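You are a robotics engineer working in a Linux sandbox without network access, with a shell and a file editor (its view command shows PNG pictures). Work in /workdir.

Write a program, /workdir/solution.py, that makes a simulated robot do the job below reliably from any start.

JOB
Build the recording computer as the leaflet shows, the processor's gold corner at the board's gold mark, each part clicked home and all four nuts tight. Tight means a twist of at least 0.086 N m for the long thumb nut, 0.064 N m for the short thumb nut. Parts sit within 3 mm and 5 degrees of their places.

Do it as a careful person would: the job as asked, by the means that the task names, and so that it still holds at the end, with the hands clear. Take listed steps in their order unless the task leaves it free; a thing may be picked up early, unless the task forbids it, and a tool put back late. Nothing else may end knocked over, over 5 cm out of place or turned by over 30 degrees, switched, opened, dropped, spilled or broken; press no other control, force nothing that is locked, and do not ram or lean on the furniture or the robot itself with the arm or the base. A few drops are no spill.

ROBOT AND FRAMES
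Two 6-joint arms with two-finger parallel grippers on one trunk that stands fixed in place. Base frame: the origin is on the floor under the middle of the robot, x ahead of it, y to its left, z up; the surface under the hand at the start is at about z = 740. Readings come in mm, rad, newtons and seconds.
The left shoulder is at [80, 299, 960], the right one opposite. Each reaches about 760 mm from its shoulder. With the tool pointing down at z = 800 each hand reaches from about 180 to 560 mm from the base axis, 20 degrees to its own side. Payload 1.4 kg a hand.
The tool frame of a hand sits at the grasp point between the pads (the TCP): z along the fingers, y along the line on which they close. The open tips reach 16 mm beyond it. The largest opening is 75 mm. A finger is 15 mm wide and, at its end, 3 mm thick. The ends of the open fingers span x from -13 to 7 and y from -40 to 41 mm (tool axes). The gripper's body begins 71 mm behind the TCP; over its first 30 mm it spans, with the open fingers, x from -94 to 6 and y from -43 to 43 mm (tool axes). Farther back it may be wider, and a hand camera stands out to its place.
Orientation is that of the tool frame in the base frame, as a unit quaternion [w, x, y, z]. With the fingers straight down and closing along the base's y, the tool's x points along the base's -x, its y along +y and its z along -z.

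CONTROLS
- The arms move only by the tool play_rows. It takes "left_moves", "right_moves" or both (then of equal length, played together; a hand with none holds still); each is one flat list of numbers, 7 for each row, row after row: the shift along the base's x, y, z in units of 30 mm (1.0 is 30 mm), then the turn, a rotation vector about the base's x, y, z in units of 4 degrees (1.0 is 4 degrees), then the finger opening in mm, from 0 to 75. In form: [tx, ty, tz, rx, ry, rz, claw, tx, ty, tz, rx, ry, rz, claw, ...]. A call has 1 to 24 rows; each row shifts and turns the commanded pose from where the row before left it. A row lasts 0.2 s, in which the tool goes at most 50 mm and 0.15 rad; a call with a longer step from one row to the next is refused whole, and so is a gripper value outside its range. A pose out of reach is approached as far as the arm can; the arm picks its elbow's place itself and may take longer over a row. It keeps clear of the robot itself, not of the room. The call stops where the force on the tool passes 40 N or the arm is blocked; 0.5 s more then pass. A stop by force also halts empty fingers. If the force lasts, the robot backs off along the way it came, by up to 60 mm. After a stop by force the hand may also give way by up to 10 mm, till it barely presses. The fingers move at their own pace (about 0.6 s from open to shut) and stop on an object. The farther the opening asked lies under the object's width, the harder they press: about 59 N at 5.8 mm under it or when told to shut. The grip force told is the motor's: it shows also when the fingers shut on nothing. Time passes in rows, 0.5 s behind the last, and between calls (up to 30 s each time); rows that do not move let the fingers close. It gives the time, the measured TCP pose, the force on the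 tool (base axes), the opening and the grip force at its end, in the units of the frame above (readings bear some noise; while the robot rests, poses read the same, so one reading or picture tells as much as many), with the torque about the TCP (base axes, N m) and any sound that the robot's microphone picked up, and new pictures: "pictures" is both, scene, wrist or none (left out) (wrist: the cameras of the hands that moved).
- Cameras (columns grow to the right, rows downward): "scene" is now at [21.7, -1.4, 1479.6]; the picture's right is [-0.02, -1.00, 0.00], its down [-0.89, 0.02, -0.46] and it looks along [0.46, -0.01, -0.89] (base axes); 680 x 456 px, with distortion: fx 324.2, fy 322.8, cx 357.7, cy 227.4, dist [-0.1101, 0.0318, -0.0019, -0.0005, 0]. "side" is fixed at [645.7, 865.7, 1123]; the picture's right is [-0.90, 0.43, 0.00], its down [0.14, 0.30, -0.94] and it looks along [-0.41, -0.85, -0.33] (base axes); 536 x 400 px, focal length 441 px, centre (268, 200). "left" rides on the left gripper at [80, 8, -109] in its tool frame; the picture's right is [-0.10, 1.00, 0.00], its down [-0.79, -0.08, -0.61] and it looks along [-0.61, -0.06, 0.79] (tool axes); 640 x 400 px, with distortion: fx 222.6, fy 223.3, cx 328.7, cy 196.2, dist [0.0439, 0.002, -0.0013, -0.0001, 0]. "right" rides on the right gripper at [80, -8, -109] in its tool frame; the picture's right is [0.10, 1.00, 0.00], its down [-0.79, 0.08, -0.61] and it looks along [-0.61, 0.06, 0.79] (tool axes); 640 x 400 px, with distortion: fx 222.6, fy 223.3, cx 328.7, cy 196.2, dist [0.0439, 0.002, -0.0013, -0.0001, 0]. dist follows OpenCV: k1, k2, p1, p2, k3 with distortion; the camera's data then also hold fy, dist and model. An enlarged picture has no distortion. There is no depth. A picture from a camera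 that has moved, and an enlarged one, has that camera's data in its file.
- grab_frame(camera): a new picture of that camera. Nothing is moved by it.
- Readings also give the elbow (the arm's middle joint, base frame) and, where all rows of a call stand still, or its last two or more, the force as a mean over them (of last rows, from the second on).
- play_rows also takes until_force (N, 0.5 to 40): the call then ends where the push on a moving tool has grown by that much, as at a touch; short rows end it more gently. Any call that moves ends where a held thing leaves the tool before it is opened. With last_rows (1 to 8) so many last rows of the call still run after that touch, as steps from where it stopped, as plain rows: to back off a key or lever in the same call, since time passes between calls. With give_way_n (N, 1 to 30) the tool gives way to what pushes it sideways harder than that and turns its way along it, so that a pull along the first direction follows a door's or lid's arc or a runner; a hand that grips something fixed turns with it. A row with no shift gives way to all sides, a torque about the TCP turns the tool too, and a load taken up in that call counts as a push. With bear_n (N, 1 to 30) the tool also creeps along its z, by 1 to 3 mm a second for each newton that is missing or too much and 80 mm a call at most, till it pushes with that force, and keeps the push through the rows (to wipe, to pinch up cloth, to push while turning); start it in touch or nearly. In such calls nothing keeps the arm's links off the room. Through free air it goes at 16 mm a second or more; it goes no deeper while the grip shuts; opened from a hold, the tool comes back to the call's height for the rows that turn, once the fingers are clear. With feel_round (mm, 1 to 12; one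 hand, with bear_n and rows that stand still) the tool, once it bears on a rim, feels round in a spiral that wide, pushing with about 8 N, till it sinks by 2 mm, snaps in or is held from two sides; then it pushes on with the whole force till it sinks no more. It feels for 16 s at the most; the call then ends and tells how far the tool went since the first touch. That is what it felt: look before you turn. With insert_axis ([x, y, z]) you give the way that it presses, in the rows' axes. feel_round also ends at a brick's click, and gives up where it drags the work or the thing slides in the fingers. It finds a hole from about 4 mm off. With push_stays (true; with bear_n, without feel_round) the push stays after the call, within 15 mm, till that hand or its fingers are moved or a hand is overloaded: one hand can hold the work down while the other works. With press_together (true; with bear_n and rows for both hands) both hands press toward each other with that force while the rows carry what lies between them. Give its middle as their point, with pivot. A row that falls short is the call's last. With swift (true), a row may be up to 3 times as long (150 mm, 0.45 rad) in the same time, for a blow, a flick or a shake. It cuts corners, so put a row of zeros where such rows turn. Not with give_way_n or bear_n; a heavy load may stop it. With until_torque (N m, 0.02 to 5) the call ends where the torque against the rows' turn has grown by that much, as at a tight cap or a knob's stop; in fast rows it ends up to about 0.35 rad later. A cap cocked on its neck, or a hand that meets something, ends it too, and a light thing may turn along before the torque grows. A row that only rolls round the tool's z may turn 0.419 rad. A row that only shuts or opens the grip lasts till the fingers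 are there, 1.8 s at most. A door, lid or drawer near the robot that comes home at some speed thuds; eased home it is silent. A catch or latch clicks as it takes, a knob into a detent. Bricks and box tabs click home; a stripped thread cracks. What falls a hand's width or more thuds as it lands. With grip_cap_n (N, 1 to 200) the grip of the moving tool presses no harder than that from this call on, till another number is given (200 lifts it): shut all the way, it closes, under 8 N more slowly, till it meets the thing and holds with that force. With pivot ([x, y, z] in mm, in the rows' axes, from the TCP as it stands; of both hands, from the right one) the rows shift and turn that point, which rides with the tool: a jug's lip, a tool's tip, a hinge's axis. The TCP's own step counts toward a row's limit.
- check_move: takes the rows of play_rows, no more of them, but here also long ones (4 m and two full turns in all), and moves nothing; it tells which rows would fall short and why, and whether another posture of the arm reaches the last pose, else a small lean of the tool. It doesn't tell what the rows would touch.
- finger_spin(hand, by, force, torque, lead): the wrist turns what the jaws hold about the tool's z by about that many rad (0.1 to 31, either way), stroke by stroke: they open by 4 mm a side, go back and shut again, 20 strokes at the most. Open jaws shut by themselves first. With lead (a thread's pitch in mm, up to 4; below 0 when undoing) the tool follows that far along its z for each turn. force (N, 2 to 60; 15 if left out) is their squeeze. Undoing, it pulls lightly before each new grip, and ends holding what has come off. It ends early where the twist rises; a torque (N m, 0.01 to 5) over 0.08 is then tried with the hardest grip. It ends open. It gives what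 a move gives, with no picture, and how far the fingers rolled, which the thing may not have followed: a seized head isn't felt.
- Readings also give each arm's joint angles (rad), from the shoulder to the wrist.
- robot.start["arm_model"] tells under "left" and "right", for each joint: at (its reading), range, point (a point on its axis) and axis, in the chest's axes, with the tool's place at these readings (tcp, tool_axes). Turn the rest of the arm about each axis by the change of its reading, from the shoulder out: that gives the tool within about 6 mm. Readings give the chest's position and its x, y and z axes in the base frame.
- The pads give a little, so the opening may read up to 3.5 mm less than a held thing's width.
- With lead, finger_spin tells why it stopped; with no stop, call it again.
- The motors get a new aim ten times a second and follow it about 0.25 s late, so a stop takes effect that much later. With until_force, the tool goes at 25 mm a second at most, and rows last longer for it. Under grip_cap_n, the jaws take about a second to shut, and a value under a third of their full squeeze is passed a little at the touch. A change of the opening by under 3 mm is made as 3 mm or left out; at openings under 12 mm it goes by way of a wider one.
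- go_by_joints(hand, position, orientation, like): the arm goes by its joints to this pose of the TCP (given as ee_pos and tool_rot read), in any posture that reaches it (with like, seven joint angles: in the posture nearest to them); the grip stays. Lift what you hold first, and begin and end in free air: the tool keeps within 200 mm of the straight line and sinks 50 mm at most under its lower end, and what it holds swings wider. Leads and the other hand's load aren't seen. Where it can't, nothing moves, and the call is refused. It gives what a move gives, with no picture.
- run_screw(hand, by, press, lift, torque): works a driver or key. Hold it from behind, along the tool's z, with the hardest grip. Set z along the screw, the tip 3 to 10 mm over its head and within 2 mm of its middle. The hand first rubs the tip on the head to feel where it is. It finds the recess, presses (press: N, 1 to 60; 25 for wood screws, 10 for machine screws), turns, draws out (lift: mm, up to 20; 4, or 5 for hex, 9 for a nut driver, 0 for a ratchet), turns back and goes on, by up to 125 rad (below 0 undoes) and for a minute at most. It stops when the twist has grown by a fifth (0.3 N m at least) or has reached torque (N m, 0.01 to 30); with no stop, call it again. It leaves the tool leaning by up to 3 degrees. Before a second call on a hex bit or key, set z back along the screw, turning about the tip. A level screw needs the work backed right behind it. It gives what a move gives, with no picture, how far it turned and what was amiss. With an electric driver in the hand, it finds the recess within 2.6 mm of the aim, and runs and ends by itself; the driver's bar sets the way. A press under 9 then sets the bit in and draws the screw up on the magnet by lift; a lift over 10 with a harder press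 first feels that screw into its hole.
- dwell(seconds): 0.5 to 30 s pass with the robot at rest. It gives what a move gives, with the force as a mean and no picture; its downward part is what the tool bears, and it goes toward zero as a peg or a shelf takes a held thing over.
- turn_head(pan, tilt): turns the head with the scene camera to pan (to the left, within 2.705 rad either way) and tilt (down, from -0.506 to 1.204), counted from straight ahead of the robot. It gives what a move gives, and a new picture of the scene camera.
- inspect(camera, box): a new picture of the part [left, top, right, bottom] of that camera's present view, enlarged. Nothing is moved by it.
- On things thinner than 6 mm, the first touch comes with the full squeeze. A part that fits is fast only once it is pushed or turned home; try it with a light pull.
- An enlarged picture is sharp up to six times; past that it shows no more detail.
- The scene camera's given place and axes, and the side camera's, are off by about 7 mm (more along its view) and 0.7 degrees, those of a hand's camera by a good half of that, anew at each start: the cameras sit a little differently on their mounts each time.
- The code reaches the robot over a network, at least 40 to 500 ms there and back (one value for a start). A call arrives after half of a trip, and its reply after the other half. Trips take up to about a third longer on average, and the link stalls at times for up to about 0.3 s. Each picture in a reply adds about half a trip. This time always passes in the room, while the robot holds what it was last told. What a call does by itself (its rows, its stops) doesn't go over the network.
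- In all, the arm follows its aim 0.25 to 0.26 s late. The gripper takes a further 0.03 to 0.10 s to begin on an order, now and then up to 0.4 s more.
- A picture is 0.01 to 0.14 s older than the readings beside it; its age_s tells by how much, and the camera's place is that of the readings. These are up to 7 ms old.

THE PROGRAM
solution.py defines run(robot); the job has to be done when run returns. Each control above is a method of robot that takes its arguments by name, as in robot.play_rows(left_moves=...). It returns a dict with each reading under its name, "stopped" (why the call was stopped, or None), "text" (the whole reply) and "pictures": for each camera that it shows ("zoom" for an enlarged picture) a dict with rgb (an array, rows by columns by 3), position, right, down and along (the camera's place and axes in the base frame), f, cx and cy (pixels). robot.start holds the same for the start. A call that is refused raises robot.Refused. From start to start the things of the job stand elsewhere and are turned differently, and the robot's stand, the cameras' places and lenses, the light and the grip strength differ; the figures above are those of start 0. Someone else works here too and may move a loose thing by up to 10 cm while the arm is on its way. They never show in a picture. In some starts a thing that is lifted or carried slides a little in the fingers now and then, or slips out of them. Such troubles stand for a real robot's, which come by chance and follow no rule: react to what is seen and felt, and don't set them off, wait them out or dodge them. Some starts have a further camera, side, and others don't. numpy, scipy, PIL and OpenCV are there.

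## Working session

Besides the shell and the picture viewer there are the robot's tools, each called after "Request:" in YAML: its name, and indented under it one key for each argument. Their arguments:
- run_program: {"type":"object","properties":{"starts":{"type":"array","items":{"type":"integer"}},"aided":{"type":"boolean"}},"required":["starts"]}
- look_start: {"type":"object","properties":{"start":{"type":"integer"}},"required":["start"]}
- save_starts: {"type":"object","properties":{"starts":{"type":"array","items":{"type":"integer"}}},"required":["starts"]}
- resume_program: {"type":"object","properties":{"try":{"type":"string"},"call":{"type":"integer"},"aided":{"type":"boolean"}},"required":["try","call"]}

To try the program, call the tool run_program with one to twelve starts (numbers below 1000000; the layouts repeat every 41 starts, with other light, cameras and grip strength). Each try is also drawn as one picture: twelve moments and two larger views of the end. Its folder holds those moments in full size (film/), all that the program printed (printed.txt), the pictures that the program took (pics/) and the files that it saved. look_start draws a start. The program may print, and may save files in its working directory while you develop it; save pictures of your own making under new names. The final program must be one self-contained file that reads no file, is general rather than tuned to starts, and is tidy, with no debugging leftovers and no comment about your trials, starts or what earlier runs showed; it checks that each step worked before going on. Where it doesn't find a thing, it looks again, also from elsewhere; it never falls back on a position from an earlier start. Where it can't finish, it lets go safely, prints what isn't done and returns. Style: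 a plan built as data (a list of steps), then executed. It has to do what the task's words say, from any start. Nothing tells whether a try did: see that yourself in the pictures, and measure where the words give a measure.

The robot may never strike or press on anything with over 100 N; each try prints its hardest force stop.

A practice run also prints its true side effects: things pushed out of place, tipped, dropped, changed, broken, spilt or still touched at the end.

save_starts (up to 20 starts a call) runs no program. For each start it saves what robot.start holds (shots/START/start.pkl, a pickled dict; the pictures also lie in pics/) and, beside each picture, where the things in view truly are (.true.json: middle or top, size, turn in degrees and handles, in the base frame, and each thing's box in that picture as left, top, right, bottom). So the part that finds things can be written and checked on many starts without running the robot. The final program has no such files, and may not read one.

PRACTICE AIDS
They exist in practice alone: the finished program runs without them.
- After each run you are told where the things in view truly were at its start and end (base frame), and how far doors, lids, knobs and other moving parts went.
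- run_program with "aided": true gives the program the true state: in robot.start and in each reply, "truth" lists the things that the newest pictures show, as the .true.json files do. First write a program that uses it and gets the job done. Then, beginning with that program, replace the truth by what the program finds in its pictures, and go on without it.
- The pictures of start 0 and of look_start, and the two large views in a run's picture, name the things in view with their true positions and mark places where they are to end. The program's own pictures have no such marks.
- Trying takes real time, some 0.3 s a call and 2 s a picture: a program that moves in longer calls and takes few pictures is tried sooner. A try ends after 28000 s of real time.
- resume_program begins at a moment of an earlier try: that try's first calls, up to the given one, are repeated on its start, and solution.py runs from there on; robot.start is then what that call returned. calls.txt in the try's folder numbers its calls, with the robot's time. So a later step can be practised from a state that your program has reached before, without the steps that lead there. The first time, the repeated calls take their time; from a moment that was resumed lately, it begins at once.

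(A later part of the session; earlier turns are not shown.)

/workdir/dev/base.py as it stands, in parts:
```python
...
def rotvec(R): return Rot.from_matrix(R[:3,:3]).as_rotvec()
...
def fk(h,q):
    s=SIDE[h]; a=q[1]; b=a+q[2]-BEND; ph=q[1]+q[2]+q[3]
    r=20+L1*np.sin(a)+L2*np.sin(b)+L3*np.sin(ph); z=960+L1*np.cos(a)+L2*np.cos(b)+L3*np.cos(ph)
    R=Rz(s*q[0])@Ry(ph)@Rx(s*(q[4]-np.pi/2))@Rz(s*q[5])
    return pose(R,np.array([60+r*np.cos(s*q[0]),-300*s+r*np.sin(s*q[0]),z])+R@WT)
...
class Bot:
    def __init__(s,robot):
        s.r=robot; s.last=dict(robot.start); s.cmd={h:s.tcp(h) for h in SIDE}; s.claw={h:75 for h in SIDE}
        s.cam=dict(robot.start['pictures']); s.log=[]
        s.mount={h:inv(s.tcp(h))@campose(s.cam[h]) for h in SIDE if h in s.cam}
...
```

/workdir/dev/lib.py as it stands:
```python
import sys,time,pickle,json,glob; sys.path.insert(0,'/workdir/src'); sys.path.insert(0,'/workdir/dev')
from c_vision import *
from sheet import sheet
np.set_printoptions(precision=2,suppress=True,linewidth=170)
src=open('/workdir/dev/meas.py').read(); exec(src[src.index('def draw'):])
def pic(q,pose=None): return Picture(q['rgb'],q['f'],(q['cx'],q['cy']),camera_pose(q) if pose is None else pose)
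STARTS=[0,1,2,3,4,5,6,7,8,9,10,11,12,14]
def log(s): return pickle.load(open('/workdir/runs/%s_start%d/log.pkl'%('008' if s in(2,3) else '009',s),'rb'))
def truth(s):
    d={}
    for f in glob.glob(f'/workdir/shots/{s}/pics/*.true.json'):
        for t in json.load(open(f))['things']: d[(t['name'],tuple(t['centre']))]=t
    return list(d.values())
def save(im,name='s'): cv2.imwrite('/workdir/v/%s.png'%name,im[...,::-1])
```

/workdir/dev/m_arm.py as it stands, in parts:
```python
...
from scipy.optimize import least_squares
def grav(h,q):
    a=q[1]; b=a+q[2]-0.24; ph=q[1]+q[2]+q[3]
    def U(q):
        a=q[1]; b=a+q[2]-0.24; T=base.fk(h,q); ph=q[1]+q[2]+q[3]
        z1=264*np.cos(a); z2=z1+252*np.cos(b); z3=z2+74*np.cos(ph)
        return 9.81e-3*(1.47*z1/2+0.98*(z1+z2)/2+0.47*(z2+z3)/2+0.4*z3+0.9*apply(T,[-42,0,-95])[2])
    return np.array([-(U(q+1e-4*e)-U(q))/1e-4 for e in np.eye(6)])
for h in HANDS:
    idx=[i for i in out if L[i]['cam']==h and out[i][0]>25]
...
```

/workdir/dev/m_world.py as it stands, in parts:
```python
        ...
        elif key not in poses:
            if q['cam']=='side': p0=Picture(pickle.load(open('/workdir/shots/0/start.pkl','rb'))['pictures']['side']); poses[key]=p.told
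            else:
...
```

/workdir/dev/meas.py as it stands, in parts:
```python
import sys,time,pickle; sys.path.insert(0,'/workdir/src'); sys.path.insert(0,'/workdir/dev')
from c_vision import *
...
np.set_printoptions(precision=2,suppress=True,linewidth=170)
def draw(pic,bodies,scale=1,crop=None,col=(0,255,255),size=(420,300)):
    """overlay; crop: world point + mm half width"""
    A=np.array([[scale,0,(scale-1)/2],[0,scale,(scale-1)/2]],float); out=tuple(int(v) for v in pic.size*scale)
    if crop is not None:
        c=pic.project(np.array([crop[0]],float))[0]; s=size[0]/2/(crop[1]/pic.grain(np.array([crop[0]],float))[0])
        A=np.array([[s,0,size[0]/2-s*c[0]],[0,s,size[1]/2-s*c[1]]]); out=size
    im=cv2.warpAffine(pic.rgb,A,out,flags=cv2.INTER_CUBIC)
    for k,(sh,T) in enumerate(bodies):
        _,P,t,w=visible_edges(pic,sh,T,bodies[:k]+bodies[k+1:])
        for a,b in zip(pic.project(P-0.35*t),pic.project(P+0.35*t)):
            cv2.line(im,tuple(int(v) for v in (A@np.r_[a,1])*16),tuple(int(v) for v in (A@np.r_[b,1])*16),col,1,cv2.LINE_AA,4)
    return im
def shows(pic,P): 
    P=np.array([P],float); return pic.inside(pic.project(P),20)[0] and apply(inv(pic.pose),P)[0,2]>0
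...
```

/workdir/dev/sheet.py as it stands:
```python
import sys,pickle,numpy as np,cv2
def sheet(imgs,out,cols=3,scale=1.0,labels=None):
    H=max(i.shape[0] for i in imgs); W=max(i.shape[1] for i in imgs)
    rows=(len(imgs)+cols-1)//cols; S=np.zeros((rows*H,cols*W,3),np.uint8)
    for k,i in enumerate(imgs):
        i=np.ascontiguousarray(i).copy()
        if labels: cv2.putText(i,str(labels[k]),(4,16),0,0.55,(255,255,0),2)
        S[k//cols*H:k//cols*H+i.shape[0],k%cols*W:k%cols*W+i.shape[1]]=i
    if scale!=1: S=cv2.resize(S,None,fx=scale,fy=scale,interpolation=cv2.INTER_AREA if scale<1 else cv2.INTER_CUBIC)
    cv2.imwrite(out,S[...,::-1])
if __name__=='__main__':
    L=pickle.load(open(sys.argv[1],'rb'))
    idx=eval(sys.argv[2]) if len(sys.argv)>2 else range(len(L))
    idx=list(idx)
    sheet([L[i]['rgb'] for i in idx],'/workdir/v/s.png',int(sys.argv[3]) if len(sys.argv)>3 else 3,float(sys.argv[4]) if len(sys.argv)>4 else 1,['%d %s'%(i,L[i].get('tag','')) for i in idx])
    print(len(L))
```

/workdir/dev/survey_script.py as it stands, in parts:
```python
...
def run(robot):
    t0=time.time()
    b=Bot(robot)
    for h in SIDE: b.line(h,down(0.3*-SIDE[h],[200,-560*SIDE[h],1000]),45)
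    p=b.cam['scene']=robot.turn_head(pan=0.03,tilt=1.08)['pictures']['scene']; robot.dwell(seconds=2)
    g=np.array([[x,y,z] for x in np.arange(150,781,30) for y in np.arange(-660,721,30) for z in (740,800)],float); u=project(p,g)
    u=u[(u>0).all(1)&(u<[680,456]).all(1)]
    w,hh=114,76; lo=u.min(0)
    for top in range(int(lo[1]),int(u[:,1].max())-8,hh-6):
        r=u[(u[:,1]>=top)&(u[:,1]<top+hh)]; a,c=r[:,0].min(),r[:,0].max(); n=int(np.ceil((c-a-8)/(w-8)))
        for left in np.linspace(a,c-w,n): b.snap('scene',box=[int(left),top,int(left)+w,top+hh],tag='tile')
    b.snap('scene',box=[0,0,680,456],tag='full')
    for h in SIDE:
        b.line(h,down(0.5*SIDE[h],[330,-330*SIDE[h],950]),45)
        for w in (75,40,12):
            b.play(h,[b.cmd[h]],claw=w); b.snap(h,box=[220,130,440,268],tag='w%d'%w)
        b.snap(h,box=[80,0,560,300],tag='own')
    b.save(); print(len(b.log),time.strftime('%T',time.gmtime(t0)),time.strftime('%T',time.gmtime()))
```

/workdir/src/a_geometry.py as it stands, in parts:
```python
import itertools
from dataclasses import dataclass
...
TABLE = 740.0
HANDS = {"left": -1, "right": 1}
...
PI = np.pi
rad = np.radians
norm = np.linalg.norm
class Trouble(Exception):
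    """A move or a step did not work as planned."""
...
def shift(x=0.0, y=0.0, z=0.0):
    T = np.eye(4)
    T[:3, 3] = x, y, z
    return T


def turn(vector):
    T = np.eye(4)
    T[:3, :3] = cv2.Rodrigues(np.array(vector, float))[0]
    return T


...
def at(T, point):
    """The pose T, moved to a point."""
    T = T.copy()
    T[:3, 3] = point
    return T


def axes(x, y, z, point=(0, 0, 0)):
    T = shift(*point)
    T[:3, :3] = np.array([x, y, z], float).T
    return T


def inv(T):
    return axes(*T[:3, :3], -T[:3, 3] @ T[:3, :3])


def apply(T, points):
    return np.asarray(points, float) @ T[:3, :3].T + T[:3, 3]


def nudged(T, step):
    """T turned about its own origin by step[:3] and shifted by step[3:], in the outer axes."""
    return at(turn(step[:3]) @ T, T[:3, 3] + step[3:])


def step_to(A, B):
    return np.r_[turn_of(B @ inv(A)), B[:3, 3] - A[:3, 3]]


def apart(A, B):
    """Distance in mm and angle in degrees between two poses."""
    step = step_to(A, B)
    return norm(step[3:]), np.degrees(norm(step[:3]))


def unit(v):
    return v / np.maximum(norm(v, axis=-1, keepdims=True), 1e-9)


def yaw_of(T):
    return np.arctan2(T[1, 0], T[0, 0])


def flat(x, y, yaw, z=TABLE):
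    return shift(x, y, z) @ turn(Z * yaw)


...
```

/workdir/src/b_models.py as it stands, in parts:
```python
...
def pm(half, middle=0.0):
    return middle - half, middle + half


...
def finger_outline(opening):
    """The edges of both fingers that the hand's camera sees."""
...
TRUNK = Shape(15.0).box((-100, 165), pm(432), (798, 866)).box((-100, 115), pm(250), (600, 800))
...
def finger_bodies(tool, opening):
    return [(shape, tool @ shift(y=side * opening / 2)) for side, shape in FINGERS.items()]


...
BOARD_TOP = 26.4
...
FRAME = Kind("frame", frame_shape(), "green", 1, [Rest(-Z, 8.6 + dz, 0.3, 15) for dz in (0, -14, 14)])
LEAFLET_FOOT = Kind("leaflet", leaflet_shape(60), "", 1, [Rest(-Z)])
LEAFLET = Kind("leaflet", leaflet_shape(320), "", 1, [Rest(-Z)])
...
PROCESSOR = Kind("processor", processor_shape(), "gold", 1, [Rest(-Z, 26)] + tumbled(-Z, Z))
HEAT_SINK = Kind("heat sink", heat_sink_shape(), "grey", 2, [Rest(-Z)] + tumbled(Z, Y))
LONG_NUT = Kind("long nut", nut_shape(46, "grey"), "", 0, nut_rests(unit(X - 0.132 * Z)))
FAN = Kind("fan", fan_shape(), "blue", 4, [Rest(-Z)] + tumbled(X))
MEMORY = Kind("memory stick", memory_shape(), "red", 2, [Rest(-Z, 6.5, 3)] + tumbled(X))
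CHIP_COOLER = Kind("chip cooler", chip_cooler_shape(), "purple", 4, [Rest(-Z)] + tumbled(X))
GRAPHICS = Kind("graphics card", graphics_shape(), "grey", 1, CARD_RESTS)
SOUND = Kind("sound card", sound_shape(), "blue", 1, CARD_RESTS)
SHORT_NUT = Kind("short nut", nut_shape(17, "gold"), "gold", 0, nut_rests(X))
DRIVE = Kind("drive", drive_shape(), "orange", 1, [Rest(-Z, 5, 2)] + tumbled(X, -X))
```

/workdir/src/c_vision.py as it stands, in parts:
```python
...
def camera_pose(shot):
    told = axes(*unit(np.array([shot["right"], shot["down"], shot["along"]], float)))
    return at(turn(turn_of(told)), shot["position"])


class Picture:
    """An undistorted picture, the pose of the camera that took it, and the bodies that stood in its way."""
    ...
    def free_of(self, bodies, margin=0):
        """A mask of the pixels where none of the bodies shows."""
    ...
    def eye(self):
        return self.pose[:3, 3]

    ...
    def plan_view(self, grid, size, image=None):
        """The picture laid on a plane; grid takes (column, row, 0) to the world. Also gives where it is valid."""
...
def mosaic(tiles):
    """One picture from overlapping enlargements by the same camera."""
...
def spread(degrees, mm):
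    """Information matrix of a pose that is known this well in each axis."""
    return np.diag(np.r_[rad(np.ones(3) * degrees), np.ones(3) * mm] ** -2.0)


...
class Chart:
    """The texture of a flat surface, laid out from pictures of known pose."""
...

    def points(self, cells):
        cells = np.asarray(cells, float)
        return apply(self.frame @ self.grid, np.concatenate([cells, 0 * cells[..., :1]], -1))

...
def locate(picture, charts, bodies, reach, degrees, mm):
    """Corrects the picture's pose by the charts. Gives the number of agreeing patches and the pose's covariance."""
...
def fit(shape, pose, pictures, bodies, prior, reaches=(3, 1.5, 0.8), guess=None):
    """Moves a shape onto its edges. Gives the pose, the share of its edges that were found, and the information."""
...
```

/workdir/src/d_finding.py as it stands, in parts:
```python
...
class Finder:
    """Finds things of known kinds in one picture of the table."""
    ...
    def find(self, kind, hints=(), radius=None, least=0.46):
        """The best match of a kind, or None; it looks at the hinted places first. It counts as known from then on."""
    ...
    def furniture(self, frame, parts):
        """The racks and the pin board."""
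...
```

```bash
cd /workdir; python3 - <<'E'
import pickle,numpy as np
try:
    import matplotlib; matplotlib.use('Agg'); import matplotlib.pyplot as plt
except Exception as e: print(e); plt=None
if plt:
    f,ax=plt.subplots(2,6,figsize=(16,7))
    for r,s in enumerate((0,1)):
        o=pickle.load(open(f'runs/010_start{s}/stair.pkl','rb')); C=np.array([x[0] for x in o]); R=np.array([x[1] for x in o])
        for j in range(6): ax[r,j].plot((C[:,j]-C[0,j])*1e3,(R[:,j]-C[0,j])*1e3,'.-'); ax[r,j].plot([-80,40],[-80,40],'k:')
    plt.tight_layout(); plt.savefig('v/s.png',dpi=80)
else:
    np.set_printoptions(precision=1,suppress=True,linewidth=170)
    for s in (0,1):
        o=pickle.load(open(f'runs/010_start{s}/stair.pkl','rb')); C=np.array([x[0] for x in o]); R=np.array([x[1] for x in o])
        if s==0: print(np.c_[(C-C[0])[:,0]*1e3,(C-R)*1e3])
E
```

```text
No module named 'matplotlib'
[[  0.   -1.7  -2.8   3.2   1.6   3.1   5.3]
 [  3.   -0.3   0.9  -4.2   7.    4.2  -0.1]
 [  6.    1.    4.3 -11.4  11.8   3.4   4.7]
 [  9.   -0.3  -0.6   3.5   2.7   2.6   6.7]
 [ 12.    1.3   4.   -7.2  10.3   3.9   1.6]
 [ 15.    1.8   1.8  -0.4   6.7   3.1   5.9]
 [ 18.    3.3 -10.6  22.5 -12.6   5.1   2.3]
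 [ 21.    5.3  -3.5   5.6   0.7   5.8   7.7]
 [ 24.    4.4  -2.    4.6  -0.3   7.6  10.7]
 [ 27.    0.2  -3.2   9.   -4.1   3.4   3.3]
 [ 24.   -0.4  -6.4   8.1  -6.3  -0.6  -0.8]
 [ 21.   -1.4   2.7  -8.9   8.3  -2.2  -3. ]
 [ 18.   -3.5  -0.1  -2.8   3.6  -3.4  -8.4]
 [ 15.   -2.7  -2.2   0.8  -1.1  -4.3   1.1]
 [ 12.   -2.4  -3.3   1.   -2.9  -3.1  -2.4]
 [  9.   -1.3   1.3  -1.2   0.1  -2.   -4.5]
 [  6.   -2.   -9.3  20.2 -12.2  -3.3  -0.3]
 [  3.   -2.2  -5.4  10.   -7.4  -4.4  -6.4]
 [ -0.   -0.7  -5.2  12.3  -8.5  -2.3   1.9]
 [ -3.   -1.7  -8.7  16.  -13.1  -6.8  -2.5]
 [ -6.   -0.9  -5.7  12.3  -8.2  -1.1   0.6]
 [ -9.    0.4  -3.7   5.7  -5.2  -2.2   0.5]
 [-12.   -0.9  -7.9  17.  -10.5  -6.1  -4.4]
 [-15.   -1.1  -5.1   9.9  -7.   -3.2  -1.8]
 [-18.   -1.8  -9.6  21.5 -14.3  -6.7  -4. ]
 [-21.   -1.7  -5.7   8.5  -6.   -3.7   0.8]
 [-24.   -2.4  -3.6   5.   -0.9  -7.9  -1.5]
 [-27.   -1.3  -9.3  19.1  -7.8  -3.4  -4.1]
 [-30.   -0.6  -6.4   7.5  -3.   -3.8   0.9]
 [-33.   -0.1  -8.8  11.3  -7.8  -2.3  -2.2]
 [-31.5   0.3  -9.1  12.   -8.2  -1.7  -1. ]
 [-30.    1.4  -1.    1.2  -1.4   0.2   2.8]
 [-28.5   1.8   4.2  -8.9   4.    2.8   3.9]
 [-27.    1.3   3.7  -7.5   5.3   5.    4.2]
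 [-25.5   0.4  -5.3  15.7  -7.4   3.3   6.6]
 [-24.    0.5  -3.2  10.5  -4.3   4.    5.6]
 [-22.5  -0.6  -4.1   7.3  -3.1   1.   -0.9]
 [-21.   -0.6   0.8  -3.3   2.9   3.7   1.8]
 [-19.5  -0.7  -4.1   7.7  -3.7   2.5   4.5]
 [-18.    0.6  -0.7   3.7   1.2   4.3   6.5]
 [-16.5   1.1   2.3  -4.8   6.9   6.9   7.8]
 [-15.    1.2  -1.4   4.4   0.5   3.7   0.4]
 [-13.5   1.4   0.3  -4.2   4.9   2.9   1.5]
 [-12.    3.    0.9  -6.5   6.8   5.6   3.8]
 [-10.5   0.2  -1.4   1.4   2.2   2.    3.8]
 [ -9.    1.7   0.1  -0.1   4.4   4.2   6.1]
 [ -7.5   1.2   2.   -3.5   5.8   5.    6.3]
 [ -6.    0.1   2.   -0.    4.2   5.2  -0.3]
 [ -4.5  -1.7  -0.4   4.8   0.2   0.2   1.1]
 [ -3.   -1.2  -0.4  -2.3   3.7   3.9   4.3]
 [ -1.5   0.4   1.6  -5.5   7.1   6.1   4.2]
 [ -0.   -0.7  -2.1   3.6   1.    5.    8.2]
 [  1.5   1.1  -1.3   0.5   4.6   3.4   2.5]
 [  3.    0.9   3.5  -7.2   9.8   5.6   3.1]
 [-17.   -1.1  -5.9   9.2  -5.6  -2.8  -2.8]
 [-37.   -1.9  -7.3   9.1  -5.3   0.4  -2. ]
 [-57.   -2.1  -4.6   3.7  -3.3  -5.5  -1.2]
 [-37.   -1.2  -5.7  14.   -4.5  -3.    3. ]
 [-17.    2.1   3.3  -3.6   7.4   3.4   6.6]
 [  3.   -0.2   2.8  -4.4   6.1  -0.2   1.9]
 [ -7.   -1.1  -2.7   0.2   2.2   0.8   0.5]
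 [-17.   -3.9  -6.2   8.   -5.   -6.8  -8. ]
 [ -7.   -1.5   5.1 -10.4   9.   -0.2  -2.4]
 [  3.    0.6   9.2 -14.6  13.    3.2   6.6]]
```

```bash
cd /workdir; python3 - <<'E'
import pickle,numpy as np,sys
sys.path.insert(0,'dev'); from base import *
np.set_printoptions(precision=1,suppress=True,linewidth=170)
for s in (1,):
    o=pickle.load(open(f'runs/010_start{s}/stair.pkl','rb')); C=np.array([x[0] for x in o]); R=np.array([x[1] for x in o]); J=np.array([x[2] for x in o])
    print(C[0])
    for k in list(range(0,44))+list(range(54,64)):
        A,B=fk('right',C[k]),fk('right',R[k]); print(k,B[:3,3]-A[:3,3],np.degrees(rotvec(B@inv(A))),(C[k]-J[k])*1e3,np.array(o[k][3]))
E
```

```text
[0.5 0.8 1.  1.3 1.6 0. ]
0 [ 1.  -0.7 -1.3] [-0.1  0.1  0. ] [ 2.  -7.7  7.8 -2.  -0.7  2.5] [-3.1 -1.6 -0.8]
1 [ 0.7  0.4 -0.1] [-0.1 -0.   0.2] [-1.  -4.7  7.8 -2.5 -1.2  3. ] [-2.5 -1.4 -0.1]
2 [ 0.1 -0.2 -1.7] [0.1 0.1 0.4] [ 1.  -0.7 -5.2  7.   3.3  7.5] [2.9 1.8 0.6]
3 [ 0.6  0.6 -0.3] [ 0.1 -0.   0.1] [-0.  -0.7  0.8  2.5  1.8  2. ] [4.1 2.8 0.4]
4 [ 0.   0.2 -0.2] [0.1 0.  0.3] [-0.   0.3 -2.2  4.   1.3  4.5] [3.1 1.6 0. ]
5 [0.6 0.3 0.1] [ 0.1 -0.1  0.4] [-1.   0.3 -0.2  2.5  0.8  7. ] [-4.6 -3.1 -0.3]
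6 [0.8 0.6 0. ] [0.2 0.2 0.2] [-0.  -5.7  8.8 -3.   3.3  3.5] [-3.8 -2.2 -0.6]
7 [ 0.9  0.  -0.5] [0.3 0.  0.4] [ 2.  -2.7  0.8  3.5  2.8  8. ] [2.2 0.6 0.7]
8 [ 1.   0.1 -0.3] [ 0.3 -0.2 -0. ] [ 3.   0.3 -2.2  6.   4.3  3.5] [2.4 0.4 0.6]
9 [ 0.2 -0.  -0.5] [ 0.4 -0.1  0.2] [  1.    5.3 -10.2   8.5   2.8   4. ] [7.1 3.1 0.2]
10 [0.5 0.5 0.4] [ 0.  -0.1  0.1] [-1.  -1.7  4.8 -1.   0.3  1.5] [-3.8 -2.4 -0.6]
11 [ 0.2  0.1 -0.1] [-0.3 -0.  -0.1] [-2.  -4.7  7.8 -5.5 -4.2 -3. ] [-4.4 -2.1 -1.2]
12 [ 0.3  0.2 -0.2] [-0.2  0.1 -0.4] [-1.  -5.7 10.8 -8.  -3.7 -5.5] [-2.3 -1.8 -0.9]
13 [-0.   0.  -0.4] [-0.3  0.4 -0. ] [ -1.   -8.7  13.8 -11.5  -2.2  -1. ] [-3.2 -1.7 -1. ]
14 [-0.2 -0.  -1.5] [-0.4  0.  -0.2] [-2.  -2.7  0.8  0.  -5.7 -5.5] [2.7 2.3 0.6]
15 [-0.2  0.1 -1. ] [-0.5  0.1  0.2] [-3.  -7.7  7.8 -4.5 -6.2 -2. ] [-0.9 -0.9 -1. ]
16 [0.4 0.2 0.2] [-0.3  0.1 -0.2] [ -1.   -8.7  13.8 -11.   -5.7  -4.5] [-2.7 -1.  -0.8]
17 [ 0.   0.2 -1. ] [-0.2  0.3  0.1] [-1.  -8.7 11.8 -8.5 -1.2 -0. ] [-5.3 -3.6 -0.9]
18 [ 0.4 -0.2 -1.4] [-0.2 -0.1 -0.2] [-0.  -0.7 -3.2  5.  -4.7 -2.5] [ 3.5  3.2 -0.6]
19 [ 0.5  0.5 -1. ] [-0.2 -0.1  0.1] [-1.  -5.7  5.8 -1.5 -3.2  1. ] [-3.3 -1.  -0.8]
20 [-0.2  0.8 -1.1] [-0.2  0.1 -0. ] [-3.  -6.7  6.8 -4.  -2.7 -3.5] [2.5 1.5 0.5]
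21 [ 0.3  0.  -1.2] [-0.3 -0.1 -0.2] [-2.  -1.7 -2.2  3.5 -5.2 -6. ] [ 1.6  1.  -0.3]
22 [ 0.3  0.2 -0.6] [-0.3 -0.1  0. ] [-2.  -4.7  5.8 -3.  -6.7 -0.5] [-2.2 -0.8  0.6]
23 [ 0.3  0.  -0.4] [-0.3 -0.  -0. ] [-1.  -5.7  8.8 -5.5 -6.2 -3. ] [-7.  -3.9 -1.2]
24 [-0.1  0.3 -0.9] [-0.3  0.2  0.1] [-2.  -6.7  7.8 -6.  -4.7 -0.5] [2.5 2.7 0.9]
25 [-0.1 -0.2 -0.6] [-0.4 -0.1 -0.1] [-2.  -0.7  0.8 -0.5 -8.2 -3. ] [ 1.9  0.8 -0.1]
26 [ 0.4 -0.1  0.3] [-0.2 -0.1  0.2] [-1.  -3.7  6.8 -5.  -3.7  1.5] [ 5.3  3.7 -0.2]
27 [-0.   0.1 -0.1] [-0.4  0.1 -0. ] [-1.  -6.7  9.8 -9.5 -4.2 -2. ] [-1.5 -0.9  0. ]
28 [-0.3 -0.2 -1.3] [-0.1  0.   0.1] [-0.  -1.7 -2.2  2.  -1.7  0.5] [6.2 3.8 0.6]
29 [ 0.1  0.3 -1.2] [-0.4  0.   0.1] [-3.  -5.7  5.8 -2.5 -6.2 -2. ] [-2.6  0.4 -0.9]
30 [ 0.5  0.1 -1. ] [-0.3 -0.   0.2] [-1.5 -4.2  4.3 -0.2 -4.   0.2] [-1.2 -2.  -1.1]
31 [-0.4 -0.7 -1.6] [-0.1  0.   0.2] [-0.   0.3 -6.2  3.  -1.7  2.5] [ 3.   2.1 -0.9]
32 [ 0.1  0.1 -0.2] [-0.1 -0.1  0.3] [-0.5 -0.2 -2.7  2.3  0.5  2.7] [-2.2 -1.  -0.5]
33 [ 0.5 -0.1  0.1] [ 0.2 -0.1  0.3] [ 1.   1.3 -4.2  4.5  2.8  5. ] [-3.1 -1.2 -1.7]
34 [ 0.9 -0.3  0.3] [ 0.4 -0.2  0.4] [ 2.5  2.8 -5.7  6.8  5.   7.2] [-1.8 -1.4  0.3]
35 [ 0.4  0.1 -0.5] [ 0.1 -0.3  0. ] [-1.   4.3 -8.2  9.   0.3 -0.5] [ 0.9 -0.1  1.2]
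36 [ 0.8 -0.1 -0.3] [ 0.3 -0.3  0.1] [ 0.5  5.8 -9.7 11.3  2.5  1.7] [ 1.3  0.  -0.1]
37 [0.3 0.2 0.3] [-0.   0.   0.3] [-0.  -0.7  2.8 -0.5  0.8  4. ] [-3.6 -2.4 -1.1]
38 [0.7 0.1 0.5] [ 0.2 -0.2  0.3] [1.5 0.8 1.3 1.8 3.  6.2] [-3.9 -1.6 -0.3]
39 [ 0.3 -0.3 -0.4] [0.3 0.  0.3] [ 3.   2.3 -6.2  6.   5.3  6.5] [2.4 0.3 0.3]
40 [0.4 0.9 0.1] [ 0.2 -0.1  0. ] [ 0.5 -0.2 -0.7  2.3  2.5 -1.3] [-2.5 -1.7 -1.4]
41 [ 0.   0.4 -0.7] [ 0.4  0.1 -0. ] [ 1.   3.3 -7.2  8.5  4.8  1. ] [4.6 1.7 0.6]
42 [0.1 0.2 0.3] [ 0.2 -0.1  0.1] [ 0.5  2.8 -1.7  1.8  2.   3.2] [2.2 0.  0.6]
43 [ 0.5 -0.1  0.5] [ 0.3 -0.   0.2] [ 2.   4.3 -3.2  4.   4.3  5.5] [ 1.  -0.6  0.9]
54 [-0.4  0.3 -0.7] [-0.1 -0.2 -0.1] [-1.   3.3 -8.2  7.5 -3.2 -2. ] [6.4 3.6 1.4]
55 [ 0.1  0.3 -0.9] [-0.1 -0.  -0.1] [-1.   0.3 -2.2  3.5 -2.2 -3. ] [4.7 2.3 1.5]
56 [-0.5 -0.1 -0.9] [-0.3  0.1 -0.2] [-1.  -3.7  1.8 -2.5 -2.2 -5. ] [-3.1 -2.7 -1.4]
57 [0.8 0.1 0.2] [ 0.2 -0.2  0.1] [-1.   4.3 -4.2  6.5  1.8  3. ] [6.8 2.2 0.4]
58 [ 0.6  0.1 -0. ] [ 0.1 -0.1  0. ] [-0.   1.3 -1.2  3.5 -0.2  1. ] [-6.4 -4.6 -1.2]
59 [0.1 0.5 0.6] [0.2 0.  0.2] [-1.   0.3  2.8 -1.5  1.8  3. ] [-5.2 -3.  -0.4]
60 [ 0.2 -0.1 -1. ] [-0.3  0.1 -0.1] [-0.  -6.7  7.8 -5.5 -4.2 -3. ] [-5.3 -2.8 -1.2]
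61 [-0.  -0.1 -0.5] [-0.1 -0.   0.1] [-0.   1.3 -3.2  1.5 -2.2  1. ] [-5.5 -2.5 -1.2]
62 [1.3 0.7 0.7] [ 0.1 -0.2  0.1] [-0.  -2.7  7.8 -2.5 -1.2 -0. ] [2.6 1.  1.1]
63 [ 0.1  0.9 -0.5] [0.3 0.  0.5] [-1.   0.3 -2.2  4.5  3.8  8. ] [2.6 1.4 1. ]
```

```bash
cd /workdir
cat > src/e_arm.py <<'E'
from d_finding import *


# ---------------------------------------------------------------- kinematics

UPPER_ARM, FOREARM, ELBOW_BEND, WRIST = 264.0, 252.24, 0.2402, 74.0
WRIST_TO_TOOL = np.array([44.0, 0.0, 166.3])
LOWEST = np.array([-2.583, -1.535, 0.035, -1.535, 0.035, -2.059])
HIGHEST = np.array([3.019, 2.059, 3.054, 1.535, 3.106, 2.059])


def joint_places(side, q):
    """Shoulder, elbow and the two wrist points."""
    angles = np.array([q[1], q[1] + q[2] - ELBOW_BEND, q[1] + q[2] + q[3]])
    lengths = np.array([UPPER_ARM, FOREARM, WRIST])
    out, up = (np.r_[0, np.cumsum(lengths * part(angles))] for part in (np.sin, np.cos))
    return np.c_[60 + (20 + out) * np.cos(q[0]), side * ((20 + out) * np.sin(q[0]) - 300), 960 + up]


def tool_pose(side, q):
    T = turn(Z * side * q[0]) @ turn(Y * (q[1] + q[2] + q[3])) @ turn(X * side * (q[4] - PI / 2)) @ turn(Z * side * q[5])
    return at(T, joint_places(side, q)[3] + T[:3, :3] @ WRIST_TO_TOOL)


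def joints_for(side, T):
    """The joint angles for a tool pose, and the room (rad) that is left to the nearest limit; negative if out of reach."""
    x, y, z = T[:3, 3] - T[:3, :3] @ WRIST_TO_TOOL - (60, -300 * side, 960)
    yaw = math.atan2(y, x)
    c, s = math.cos(yaw), math.sin(yaw)
    ahead, aside = c * T[0, :3] + s * T[1, :3], c * T[1, :3] - s * T[0, :3]
    pitch = math.atan2(ahead[2], T[2, 2]) % (2 * PI)
    out, up = math.hypot(x, y) - 20 - WRIST * math.sin(pitch), z - WRIST * math.cos(pitch)
    cosine = (out * out + up * up - UPPER_ARM ** 2 - FOREARM ** 2) / (2 * UPPER_ARM * FOREARM)
    bend = math.acos(max(-1.0, min(1.0, cosine)))
    lift = math.atan2(out, up) - math.atan2(FOREARM * math.sin(bend), UPPER_ARM + FOREARM * math.cos(bend))
    q = np.array([side * yaw, lift, bend + ELBOW_BEND, pitch - lift - bend - ELBOW_BEND,
                  PI / 2 - side * math.asin(max(-1.0, min(1.0, aside[2]))), side * math.atan2(aside[0], aside[1])])
    return q, min((q - LOWEST).min(), (HIGHEST - q).min(), 5 * (0.995 - cosine))


def gravity(side, q):
    """The torque (N m) of the arm's own weight at each joint."""
    places, T = joint_places(side, q), tool_pose(side, q)
    centres = np.vstack([(places[:3] + places[1:]) / 2, places[3], apply(T, (-42, 0, -95))])
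    weights = 0.00981 * np.array([1.47, 0.98, 0.47, 0.4, 0.9])
    pitch = np.array([-side * np.sin(q[0]), np.cos(q[0]), 0])
    hinges = [pitch, pitch, pitch, side * np.cross(pitch, unit(places[3] - places[2])), side * T[:3, 2]]
    levers = [weights[k:] @ (centres[k:] - places[min(k, 3)]) for k in range(5)]
    return np.r_[0, (np.cross(levers, -Z) * hinges).sum(1)]


class Calibration:
    """A Kalman filter on how the true pose of a tool differs from the pose that is read.

    Its state holds six values each for the arm's base, the joints' offsets, their sag, their play, the tool,
    and a rest in each joint that is forgotten as the arm moves on.
    """
    MEAN = np.r_[np.zeros(12), rad([0, 0.03, 0.08, 0.5, 0.7, 0.5]), rad([0.1] * 6), np.zeros(12)]
    SPREAD = np.r_[rad([1] * 3), [9] * 3, rad([2.5] * 6), rad([0.01, 0.03, 0.06, 0.3, 0.3, 0.1]), rad([0.08] * 6),
                   rad([0.5] * 3), [1.5] * 3, rad([0.12] * 6)]

    def __init__(self, side, q):
        self.side = side
        self.q = q
        self.heading = np.zeros(6)
        self.state = self.MEAN.copy()
        self.cover = np.diag(self.SPREAD ** 2)

    def slip(self, q, state, heading):
        """True joint angles less those read."""
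        offset, sag, play, _, rest = state[6:].reshape(5, 6)
        load = gravity(self.side, q)
        lean = np.tanh(load / 0.08)
        return offset + sag * load + play * (lean - (1 - abs(lean)) * heading) + rest

    def true_pose(self, state=None):
        state = self.state if state is None else state
        middle = tool_pose(self.side, self.q + self.slip(self.q, state, self.heading))
        return nudged(np.eye(4), state[:6]) @ middle @ nudged(np.eye(4), state[24:30])

    def joints(self, T):
        """The joint angles that read when the tool truly is at T, and the room to their limits."""
        middle = inv(nudged(np.eye(4), self.state[:6])) @ T @ inv(nudged(np.eye(4), self.state[24:30]))
        q, room = joints_for(self.side, middle)
        q = q - self.slip(q, self.state, self.heading)
        return q, min((q - LOWEST).min(), (HIGHEST - q).min(), q[2] - ELBOW_BEND - 0.1) if room > -0.1 and q[2] > 0.3 else room

    def moved(self, q):
        change, self.q = q - self.q, q
        self.heading = np.clip(self.heading + change / 0.004, -1, 1)
        keep = np.r_[np.ones(30), np.full(6, np.exp(-norm(change) / 0.8))]
        self.state *= keep
        self.cover = self.cover * np.outer(keep, keep) + np.diag((1 - keep ** 2) * self.SPREAD ** 2)

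    def slopes(self, state, mount):
        here = self.true_pose(state) @ mount
        steps = np.diag(1e-3 * self.SPREAD)
        return np.array([step_to(here, self.true_pose(state + step) @ mount) for step in steps]).T / steps.diagonal()

    def observe(self, mount, seen, cover):
        """Takes in where a point of the hand was seen; False if that is too unlikely."""
        state = self.state
        for _ in range(2):
            J = self.slopes(state, mount)
            miss = step_to(self.true_pose(state) @ mount, seen) + J @ (state - self.state)
            total = J @ self.cover @ J.T + cover
            gain = np.linalg.solve(total, J @ self.cover).T
            state = self.state + gain @ miss
        if miss @ np.linalg.solve(total, miss) > 150:
            return False
        self.state, self.cover = state, self.cover - gain @ total @ gain.T
        return True


# ---------------------------------------------------------------- an arm

def between(A, B, mm, angle):
    """Poses on the straight way from A to B, in steps no longer than given."""
    step = step_to(A, B)
    count = max(1, math.ceil(norm(step[3:]) / mm), math.ceil(norm(step[:3]) / angle))
    return [nudged(A, step * k / count) for k in range(1, count + 1)]


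class Arm:
    """One arm, moved and read in true poses."""

    def __init__(self, rig, hand):
        self.rig = rig
        self.hand = hand
        self.side = HANDS[hand]
        self.command = self.reading
        self.trail = np.zeros(6)
        self.opening = 75.0
        self.lens = rig.lenses[hand]
        self.mount = inv(self.reading) @ self.lens.pose
        self.calibration = Calibration(self.side, joints_for(self.side, self.reading)[0])
        self.held = None
        self.hold = None            # the held thing's pose in the tool's frame

    def read(self, name):
        return np.array(self.rig.readings[f"{self.hand}_{name}"], float)

    @property
    def reading(self):
        return at(turn(Rotation.from_quat(np.roll(self.read("tool_rot"), -1)).as_rotvec()), self.read("ee_pos"))

    @property
    def width(self):
        return float(self.read("grip_width"))

    @property
    def pose(self):
        return self.calibration.true_pose()

    def update(self):
        self.calibration.moved(joints_for(self.side, self.reading)[0])
        if self.held:
            self.held.pose = self.pose @ self.hold

    def play(self, commands, opening=None, **options):
        """Plays one row for each commanded pose. Gives the last reply."""
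        self.opening = self.opening if opening is None else float(np.clip(opening, 0, 75))
        commands = [T for A, B in zip([self.command] + commands, commands) for T in between(A, B, 45, 0.13)]
        for first in range(0, len(commands), 24):
            rows = []
            for T in commands[first:first + 24]:
                step, self.command = step_to(self.command, T), T
                rows += [*step[3:] / 30, *step[:3] / rad(4), self.opening]
            reply = self.rig.call("play_rows", **{self.hand + "_moves": [float(v) for v in rows]}, **options)
            if reply["stopped"]:
                self.command = self.reading
                break
        return reply

    def follow(self, poses, opening=None, **options):
        """Goes through true poses, a row for each."""
        commands = [tool_pose(self.side, self.calibration.joints(T)[0]) for T in poses]
        return self.play([nudged(T, self.trail) for T in commands], opening, **options)

    def go(self, T, pace=12.0, opening=None, **options):
        """Goes straight to a pose at so many mm a row."""
        return self.follow(between(self.pose, T, pace, pace / 250), opening, **options)

    def settle(self, T, mm=0.7, tries=5):
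        """Corrects the command until the tool rests at a pose."""
        for _ in range(tries):
            miss = step_to(self.pose, T)
            if norm(miss[3:]) < mm and norm(miss[:3]) < mm / 80:
                break
            self.trail = np.clip(self.trail + 0.7 * miss, -TRAIL, TRAIL)
            self.follow([T])

    def grip(self, opening, force=200):
        return self.play([self.command], opening, grip_cap_n=force)

    def picture(self, box):
        shot = self.rig.inspect(self.hand, box)
        return Picture(shot["rgb"], shot["f"], (shot["cx"], shot["cy"]), self.pose @ self.mount,
                       finger_bodies(self.pose, self.width))

    def find_mount(self):
        """Finds the camera's place on the hand from the outline of the fingers."""
        views = []
        for opening in (40, 75):
            self.grip(opening)
            picture = self.picture(self.lens.box(apply(inv(self.mount), [(0, -52, 0), (0, 52, 0)]), 0))
            picture.pose, picture.screens = self.mount, []
            views.append((finger_outline(self.width), picture))
        tries = []
        for x, y in itertools.product((-8, -4, 0, 4, 8), (-6, -2, 2, 6)):
            T, total = shift(x, y), 0.0
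            for reaches, (shape, picture) in zip(((3, 1.5), (1.5,), (1.5,)), views + views[:1]):
                T, share, _ = fit(shape, T, [picture], [], spread(0.4, 5), reaches, np.eye(4))
                total += share
            tries.append((total, T))
        total, T = max(tries, key=lambda entry: entry[0])
        prior, guess = spread(0.25, 5), np.eye(4)
        for shape, picture in views:
            T, share, prior = fit(shape, T, [picture], [], prior, (0.8, 0.5), guess)
            guess = T
        self.mount = inv(T) @ self.mount
        return share


TRAIL = np.r_[rad([3] * 3), [20] * 3]


class Lens:
    """Where points fall in the plain view of a camera."""

    def __init__(self, shot):
        self.pose = camera_pose(shot)
        self.size = np.array(shot["rgb"].shape[1::-1])
        self.matrix = np.array([[shot["f"], 0, shot["cx"]], [0, shot.get("fy", shot["f"]), shot["cy"]], [0, 0, 1]])
        self.dist = np.array(shot.get("dist", np.zeros(5)), float)

    def pixels(self, points):
        """Pixels of points that are given in the camera's own frame."""
        points = np.array(points, float)
        points[:, 2] = np.maximum(points[:, 2], norm(points[:, :2], axis=1) / 1.8 + 1)
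        return cv2.projectPoints(points, np.zeros(3), np.zeros(3), self.matrix, self.dist)[0][:, 0]

    def box(self, points, margin):
        """The smallest box, shaped like the whole view, that shows these points."""
        pixels = np.clip(self.pixels(points), 0, self.size)
        half = self.size * np.clip(((np.ptp(pixels, axis=0) + 2 * margin) / self.size).max(), 1 / 6, 1) / 2
        middle = np.clip((pixels.min(0) + pixels.max(0)) / 2, half, self.size - half)
        return [int(round(v)) for v in np.r_[middle - half, middle + half]]


class Rig:
    """The robot's controls, its newest readings and its two arms."""

    def __init__(self, robot):
        self.robot = robot
        self.readings = {key: value for key, value in robot.start.items() if key != "pictures"}
        self.lenses = {name: Lens(shot) for name, shot in robot.start["pictures"].items()}
        self.arms = [Arm(self, hand) for hand in HANDS]

    def call(self, control, **arguments):
        reply = getattr(self.robot, control)(**arguments)
        self.readings.update({key: value for key, value in reply.items() if key != "pictures"})
        for arm in self.arms:
            arm.update()
        return reply

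    def inspect(self, camera, box):
        return self.robot.inspect(camera=camera, box=box)["pictures"]["zoom"]
E
sed -i 's/^import itertools$/import itertools\nimport math/' src/a_geometry.py
cd dev; python3 - <<'E'
from lib import *
from e_arm import *
import base
src=open('m_arm.py').read(); exec(src[src.index('def grav'):src.index('for h in HANDS')])
rng=np.random.default_rng(0)
for h in HANDS:
    for k in range(2):
        q=np.array([0.3,0.5,1.2,0.9,1.3,0.4])+rng.normal(0,.3,6); T=tool_pose(HANDS[h],q)
        print(abs(T-base.fk(h,q)).max(),joints_for(HANDS[h],T)[0]-q,joints_for(HANDS[h],T)[1],gravity(HANDS[h],q)-grav(h,q))
import timeit
c=Calibration(1,q)
print(timeit.timeit(lambda:joints_for(1,T),number=1000),timeit.timeit(lambda:tool_pose(1,q),number=1000),timeit.timeit(lambda:c.joints(T),number=1000),timeit.timeit(lambda:c.slopes(c.state,np.eye(4)),number=10)*100)
st=pickle.load(open('/workdir/shots/0/start.pkl','rb')); print(st.keys()); print({k:v for k,v in st['pictures']['left'].items() if k!='rgb'})
E
```

```text
1.1102230246251565e-16 [ 0. -0. -0.  0.  0.  0.] 0.6035299648540873 [0. 0. 0. 0. 0. 0.]
5.684341886080802e-14 [ 0.  0. -0.  0.  0.  0.] 0.9538794292579018 [0. 0. 0. 0. 0. 0.]
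5.684341886080802e-14 [-0. -0.  0. -0.  0.  0.] 0.7912267158240823 [0. 0. 0. 0. 0. 0.]
2.2737367544323206e-13 [ 0. -0.  0.  0.  0.  0.] 0.22506095883509403 [ 0.  0.  0.  0.  0. -0.]
0.014826910000010685 0.08483453000008012 0.28736290500000905 17.177782300041144
dict_keys(['stopped', 'text', 'time', 'left_ee_pos', 'left_tool_rot', 'left_force', 'left_wrist_torque', 'left_grip_width', 'left_gripper_force', 'left_joint angles', 'left_elbow', 'right_ee_pos', 'right_tool_rot', 'right_force', 'right_wrist_torque', 'right_grip_width', 'right_gripper_force', 'right_joint angles', 'right_elbow', 'chest position', 'chest axes', 'head pan, tilt', 'pictures', 'arm_model'])
{'position': array([ 286.1,  288. , 1074.5]), 'right': array([0.1, 1. , 0. ]), 'down': array([ 0.79, -0.08,  0.61]), 'along': array([ 0.61, -0.06, -0.79]), 'f': 222.6, 'cx': 328.7, 'cy': 196.2, 'fy': 223.3, 'dist': array([ 0.04,  0.  , -0.  , -0.  ,  0.  ]), 'model': 'radial', 'age_s': 0.016}
```

```bash
cd /workdir; cat > src/f_bench.py <<'E'
from e_arm import *

HEAD = {"pan": 0.03, "tilt": 1.08}
WIDE_VIEW = [80, 0, 560, 300]


# ---------------------------------------------------------------- what is known of the table

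class Bench:
    """The things on the table and the looks by which they are kept track of. The head's camera sets the world's axes."""

    def __init__(self, rig):
        self.rig = rig
        self.things = []
        self.frame = None
        self.head = None
        self.wood = {}
        self.table_chart = self.board_chart = None

    def bodies(self, *but):
        return [thing.body for thing in self.things if thing not in but]

    def screens(self):
        """The parts of the robot that may stand in the head camera's way."""
        return [(TRUNK, np.eye(4))]

    def head_picture(self, box):
        shot = self.rig.inspect("scene", box)
        return Picture(shot["rgb"], shot["f"], (shot["cx"], shot["cy"]), self.head)

    def panorama(self):
        """The whole table at the camera's sharpest."""
        lens = self.rig.lenses["scene"]
        grid = np.array(list(itertools.product(np.arange(150, 781, 30), np.arange(-660, 721, 30), (TABLE, TABLE + 60))))
        pixels = lens.pixels(apply(inv(self.head), grid))
        pixels = pixels[((pixels > 0) & (pixels < lens.size)).all(1)]
        width, height = (math.ceil(v / 6) for v in lens.size)
        tiles = []
        for top in range(int(pixels[:, 1].min()), int(pixels[:, 1].max()) - 8, height - 6):
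            columns = pixels[(pixels[:, 1] >= top) & (pixels[:, 1] < top + height), 0]
            count = math.ceil((np.ptp(columns) - 8) / (width - 8))
            for left in np.linspace(columns.min(), columns.max() - width, count).astype(int).tolist():
                tiles.append(self.head_picture([left, top, left + width, top + height]))
        whole = mosaic(tiles)
        whole.screens = self.screens()
        return whole

    def survey(self, kinds):
        """Finds the frame, sets the world's axes by it, finds all else and charts the table."""
        shot = self.rig.call("turn_head", **HEAD)["pictures"]["scene"]
        self.rig.call("dwell", seconds=2)
        self.head = camera_pose(shot)
        picture = self.panorama()
        self.frame = Finder(picture, []).find(FRAME)
        if not self.frame:
            raise Trouble("the frame is not to be seen")
        level = flat(*self.frame.pose[:2, 3], yaw_of(self.frame.pose))
        self.head = picture.pose = level @ inv(self.frame.pose) @ self.head
        self.frame.pose = level
        finder = Finder(picture, [self.frame.body])
        self.wood["scene"] = finder.wood
        leaflet = finder.find(LEAFLET_FOOT, [np.array([level[0, 3] + 280, 0, TABLE])], 220, 0.3)
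        leaflet.kind = LEAFLET
        finder.bodies.append(leaflet.body)
        parts = finder.parts(kinds)
        self.things = [self.frame, leaflet] + parts + finder.furniture(self.frame, parts)
        self.table_chart = Chart([picture], np.eye(4), (130, 860), (-700, 760), TABLE, 1.0, 36)
        self.table_chart.forget(picture, self.bodies() + picture.screens)
        self.board_chart = Chart([picture], level, pm(122), pm(122), BOARD_TOP, 0.5, 16)

    def look(self, arm, box=WIDE_VIEW):
        """A picture by a hand's camera; it also tells the arm where it truly is."""
        picture = arm.picture(box)
        J = arm.calibration.slopes(arm.calibration.state, arm.mount @ shift(z=250))[3:]
        doubt = np.sqrt(np.trace(J @ arm.calibration.cover @ J.T))
        self.board_chart.frame = self.frame.pose
        for reach in sorted({float(np.clip(3 * doubt, 5, 40)), 40.0}):
            picture.pose = arm.pose @ arm.mount
            count, cover = locate(picture, [self.table_chart, self.board_chart], self.bodies(), reach, 4, 15)
            placed = count >= (25 if reach > 12 else 10) and arm.calibration.observe(
                arm.mount, picture.pose, 2 * cover + np.linalg.inv(spread(0.04, 0.15)))
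            print("look", arm.hand, round(doubt, 1), reach, count, placed)
            if placed:
                break
        arm.update()
        picture.pose, picture.screens = arm.pose @ arm.mount, finger_bodies(arm.pose, arm.width)
        return picture

    def close_up(self, arm, points):
        return arm.picture(arm.lens.box(apply(inv(arm.pose @ arm.mount), points), 4))
E
python3 - <<'E'
import re
p='/workdir/src/c_vision.py'; s=open(p).read()
s=s.replace('''    def points(self, cells):
        cells = np.asarray(cells, float)''','''    def forget(self, picture, bodies):
        """Blanks what the bodies covered in a picture."""
        free = picture.free_of(bodies, 2)
        self.valid &= picture.plan_view(self.frame @ self.grid, self.size, free)[0]

    def points(self, cells):
        cells = np.asarray(cells, float)''')
open(p,'w').write(s)
E
cat > dev/hook.py <<'E'
"""dev helpers: checkpoints, logging"""
import sys,os,time,pickle,copyreg,hashlib; sys.path.insert(0,'/workdir/src'); sys.path.insert(0,'/workdir/dev')
import numpy as np, cv2
cv2.setNumThreads(1)
np.set_printoptions(precision=2,suppress=True,linewidth=170)
import b_models as M
class Spy:
    def __init__(s,robot,n=0): s.r=robot; s.n=n; s.start=robot.start; s.Refused=robot.Refused; s.truth=robot.start.get('truth'); s.t=robot.start.get('time')
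    def __getattr__(s,k):
        if k.startswith('__'): raise AttributeError(k)
        def f(**a):
            s.n+=1; r=getattr(s.r,k)(**a)
            if r.get('truth'): s.truth=r['truth']
            s.t=r.get('time',s.t); s.last=r
            return r
        return f
def consts():
    d={}
    for k,v in vars(M).items():
        if isinstance(v,(M.Kind,M.Shape)): d[k]=v
        if isinstance(v,M.Kind):
            for i,r in enumerate(v.rests): d['%s.%d'%(k,i)]=r
            d[k+'.shape']=v.shape
    return d
def dump(obj,path):
    ids={id(v):k for k,v in consts().items()}
    class P(pickle.Pickler):
        def persistent_id(s,o): return 'robot' if isinstance(o,Spy) else ids.get(id(o))
    with open(path,'wb') as f: P(f).dump(obj)
def load(path,robot=None):
    d=consts()
    class U(pickle.Unpickler):
        def persistent_load(s,k): return robot if k=='robot' else d[k]
    return U(open(path,'rb')).load()
def key(readings): return hashlib.md5(repr([np.round(readings[k],2).tolist() for k in('time','left_ee_pos','right_ee_pos')]).encode()).hexdigest()[:10]
os.makedirs('/workdir/ck',exist_ok=True)
def checkpoint(obj,rig,name=''):
    r=rig.call('dwell',seconds=0.5); dump((obj,rig.robot.n),'/workdir/ck/%s.pkl'%key(r)); print('CHECKPOINT',name,'call',rig.robot.n,key(r),flush=True)
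def restore(robot):
    if not robot.start.get('time'): return None
    obj,robot.n=load('/workdir/ck/%s.pkl'%key(robot.start),robot); return obj
src=open('/workdir/dev/meas.py').read()
from c_vision import *
exec(src[src.index('def draw'):src.index('def shows')])
count=[0]
def shot(picture,bodies,name,**k):
    count[0]+=1; cv2.imwrite('o%03d_%s.jpg'%(count[0],name),draw(picture,bodies,**k)[...,::-1])
E
cat > dev/x1.py <<'E'
from hook import *
from f_bench import *
KINDS=[SOUND]+[MEMORY]*4+[CHIP_COOLER,FAN,GRAPHICS,HEAT_SINK,DRIVE,DRIVE,SHORT_NUT,SHORT_NUT,PROCESSOR,LONG_NUT,LONG_NUT]
def down(yaw,p,tilt=0): return at(turn(Z*yaw)@turn(Y*(PI-tilt)),p)
def begin(robot):
    robot=Spy(robot); b=restore(robot)
    if b: return b
    rig=Rig(robot); b=Bench(rig)
    for a in rig.arms: a.go(down(0.3*-a.side,[200,-560*a.side,1000]),40)
    b.survey(KINDS); print([(t.kind.name,round(t.score,2)) for t in b.things])
    for a in rig.arms:
        a.go(down(0.5*a.side,[330,-330*a.side,950]),40); print('mount',a.find_mount(),a.mount[:3,3]); b.look(a)
        for yaw,p,tilt in ((-0.5,[420,400,930],0.3),(1.2,[360,200,930],0),(0.5,[330,330,950],0)):
            a.go(down(yaw*a.side,np.array(p)*[1,-a.side,1],tilt),40); T=a.pose; b.look(a); print(np.array(apart(T,a.pose)))
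    checkpoint(b,rig,'survey'); return b
E
cat > solution.py <<'E'
import sys; sys.path.insert(0,'/workdir/dev')
from x1 import *
def run(robot):
    b=begin(robot)
E
```

```text
(no output)
```

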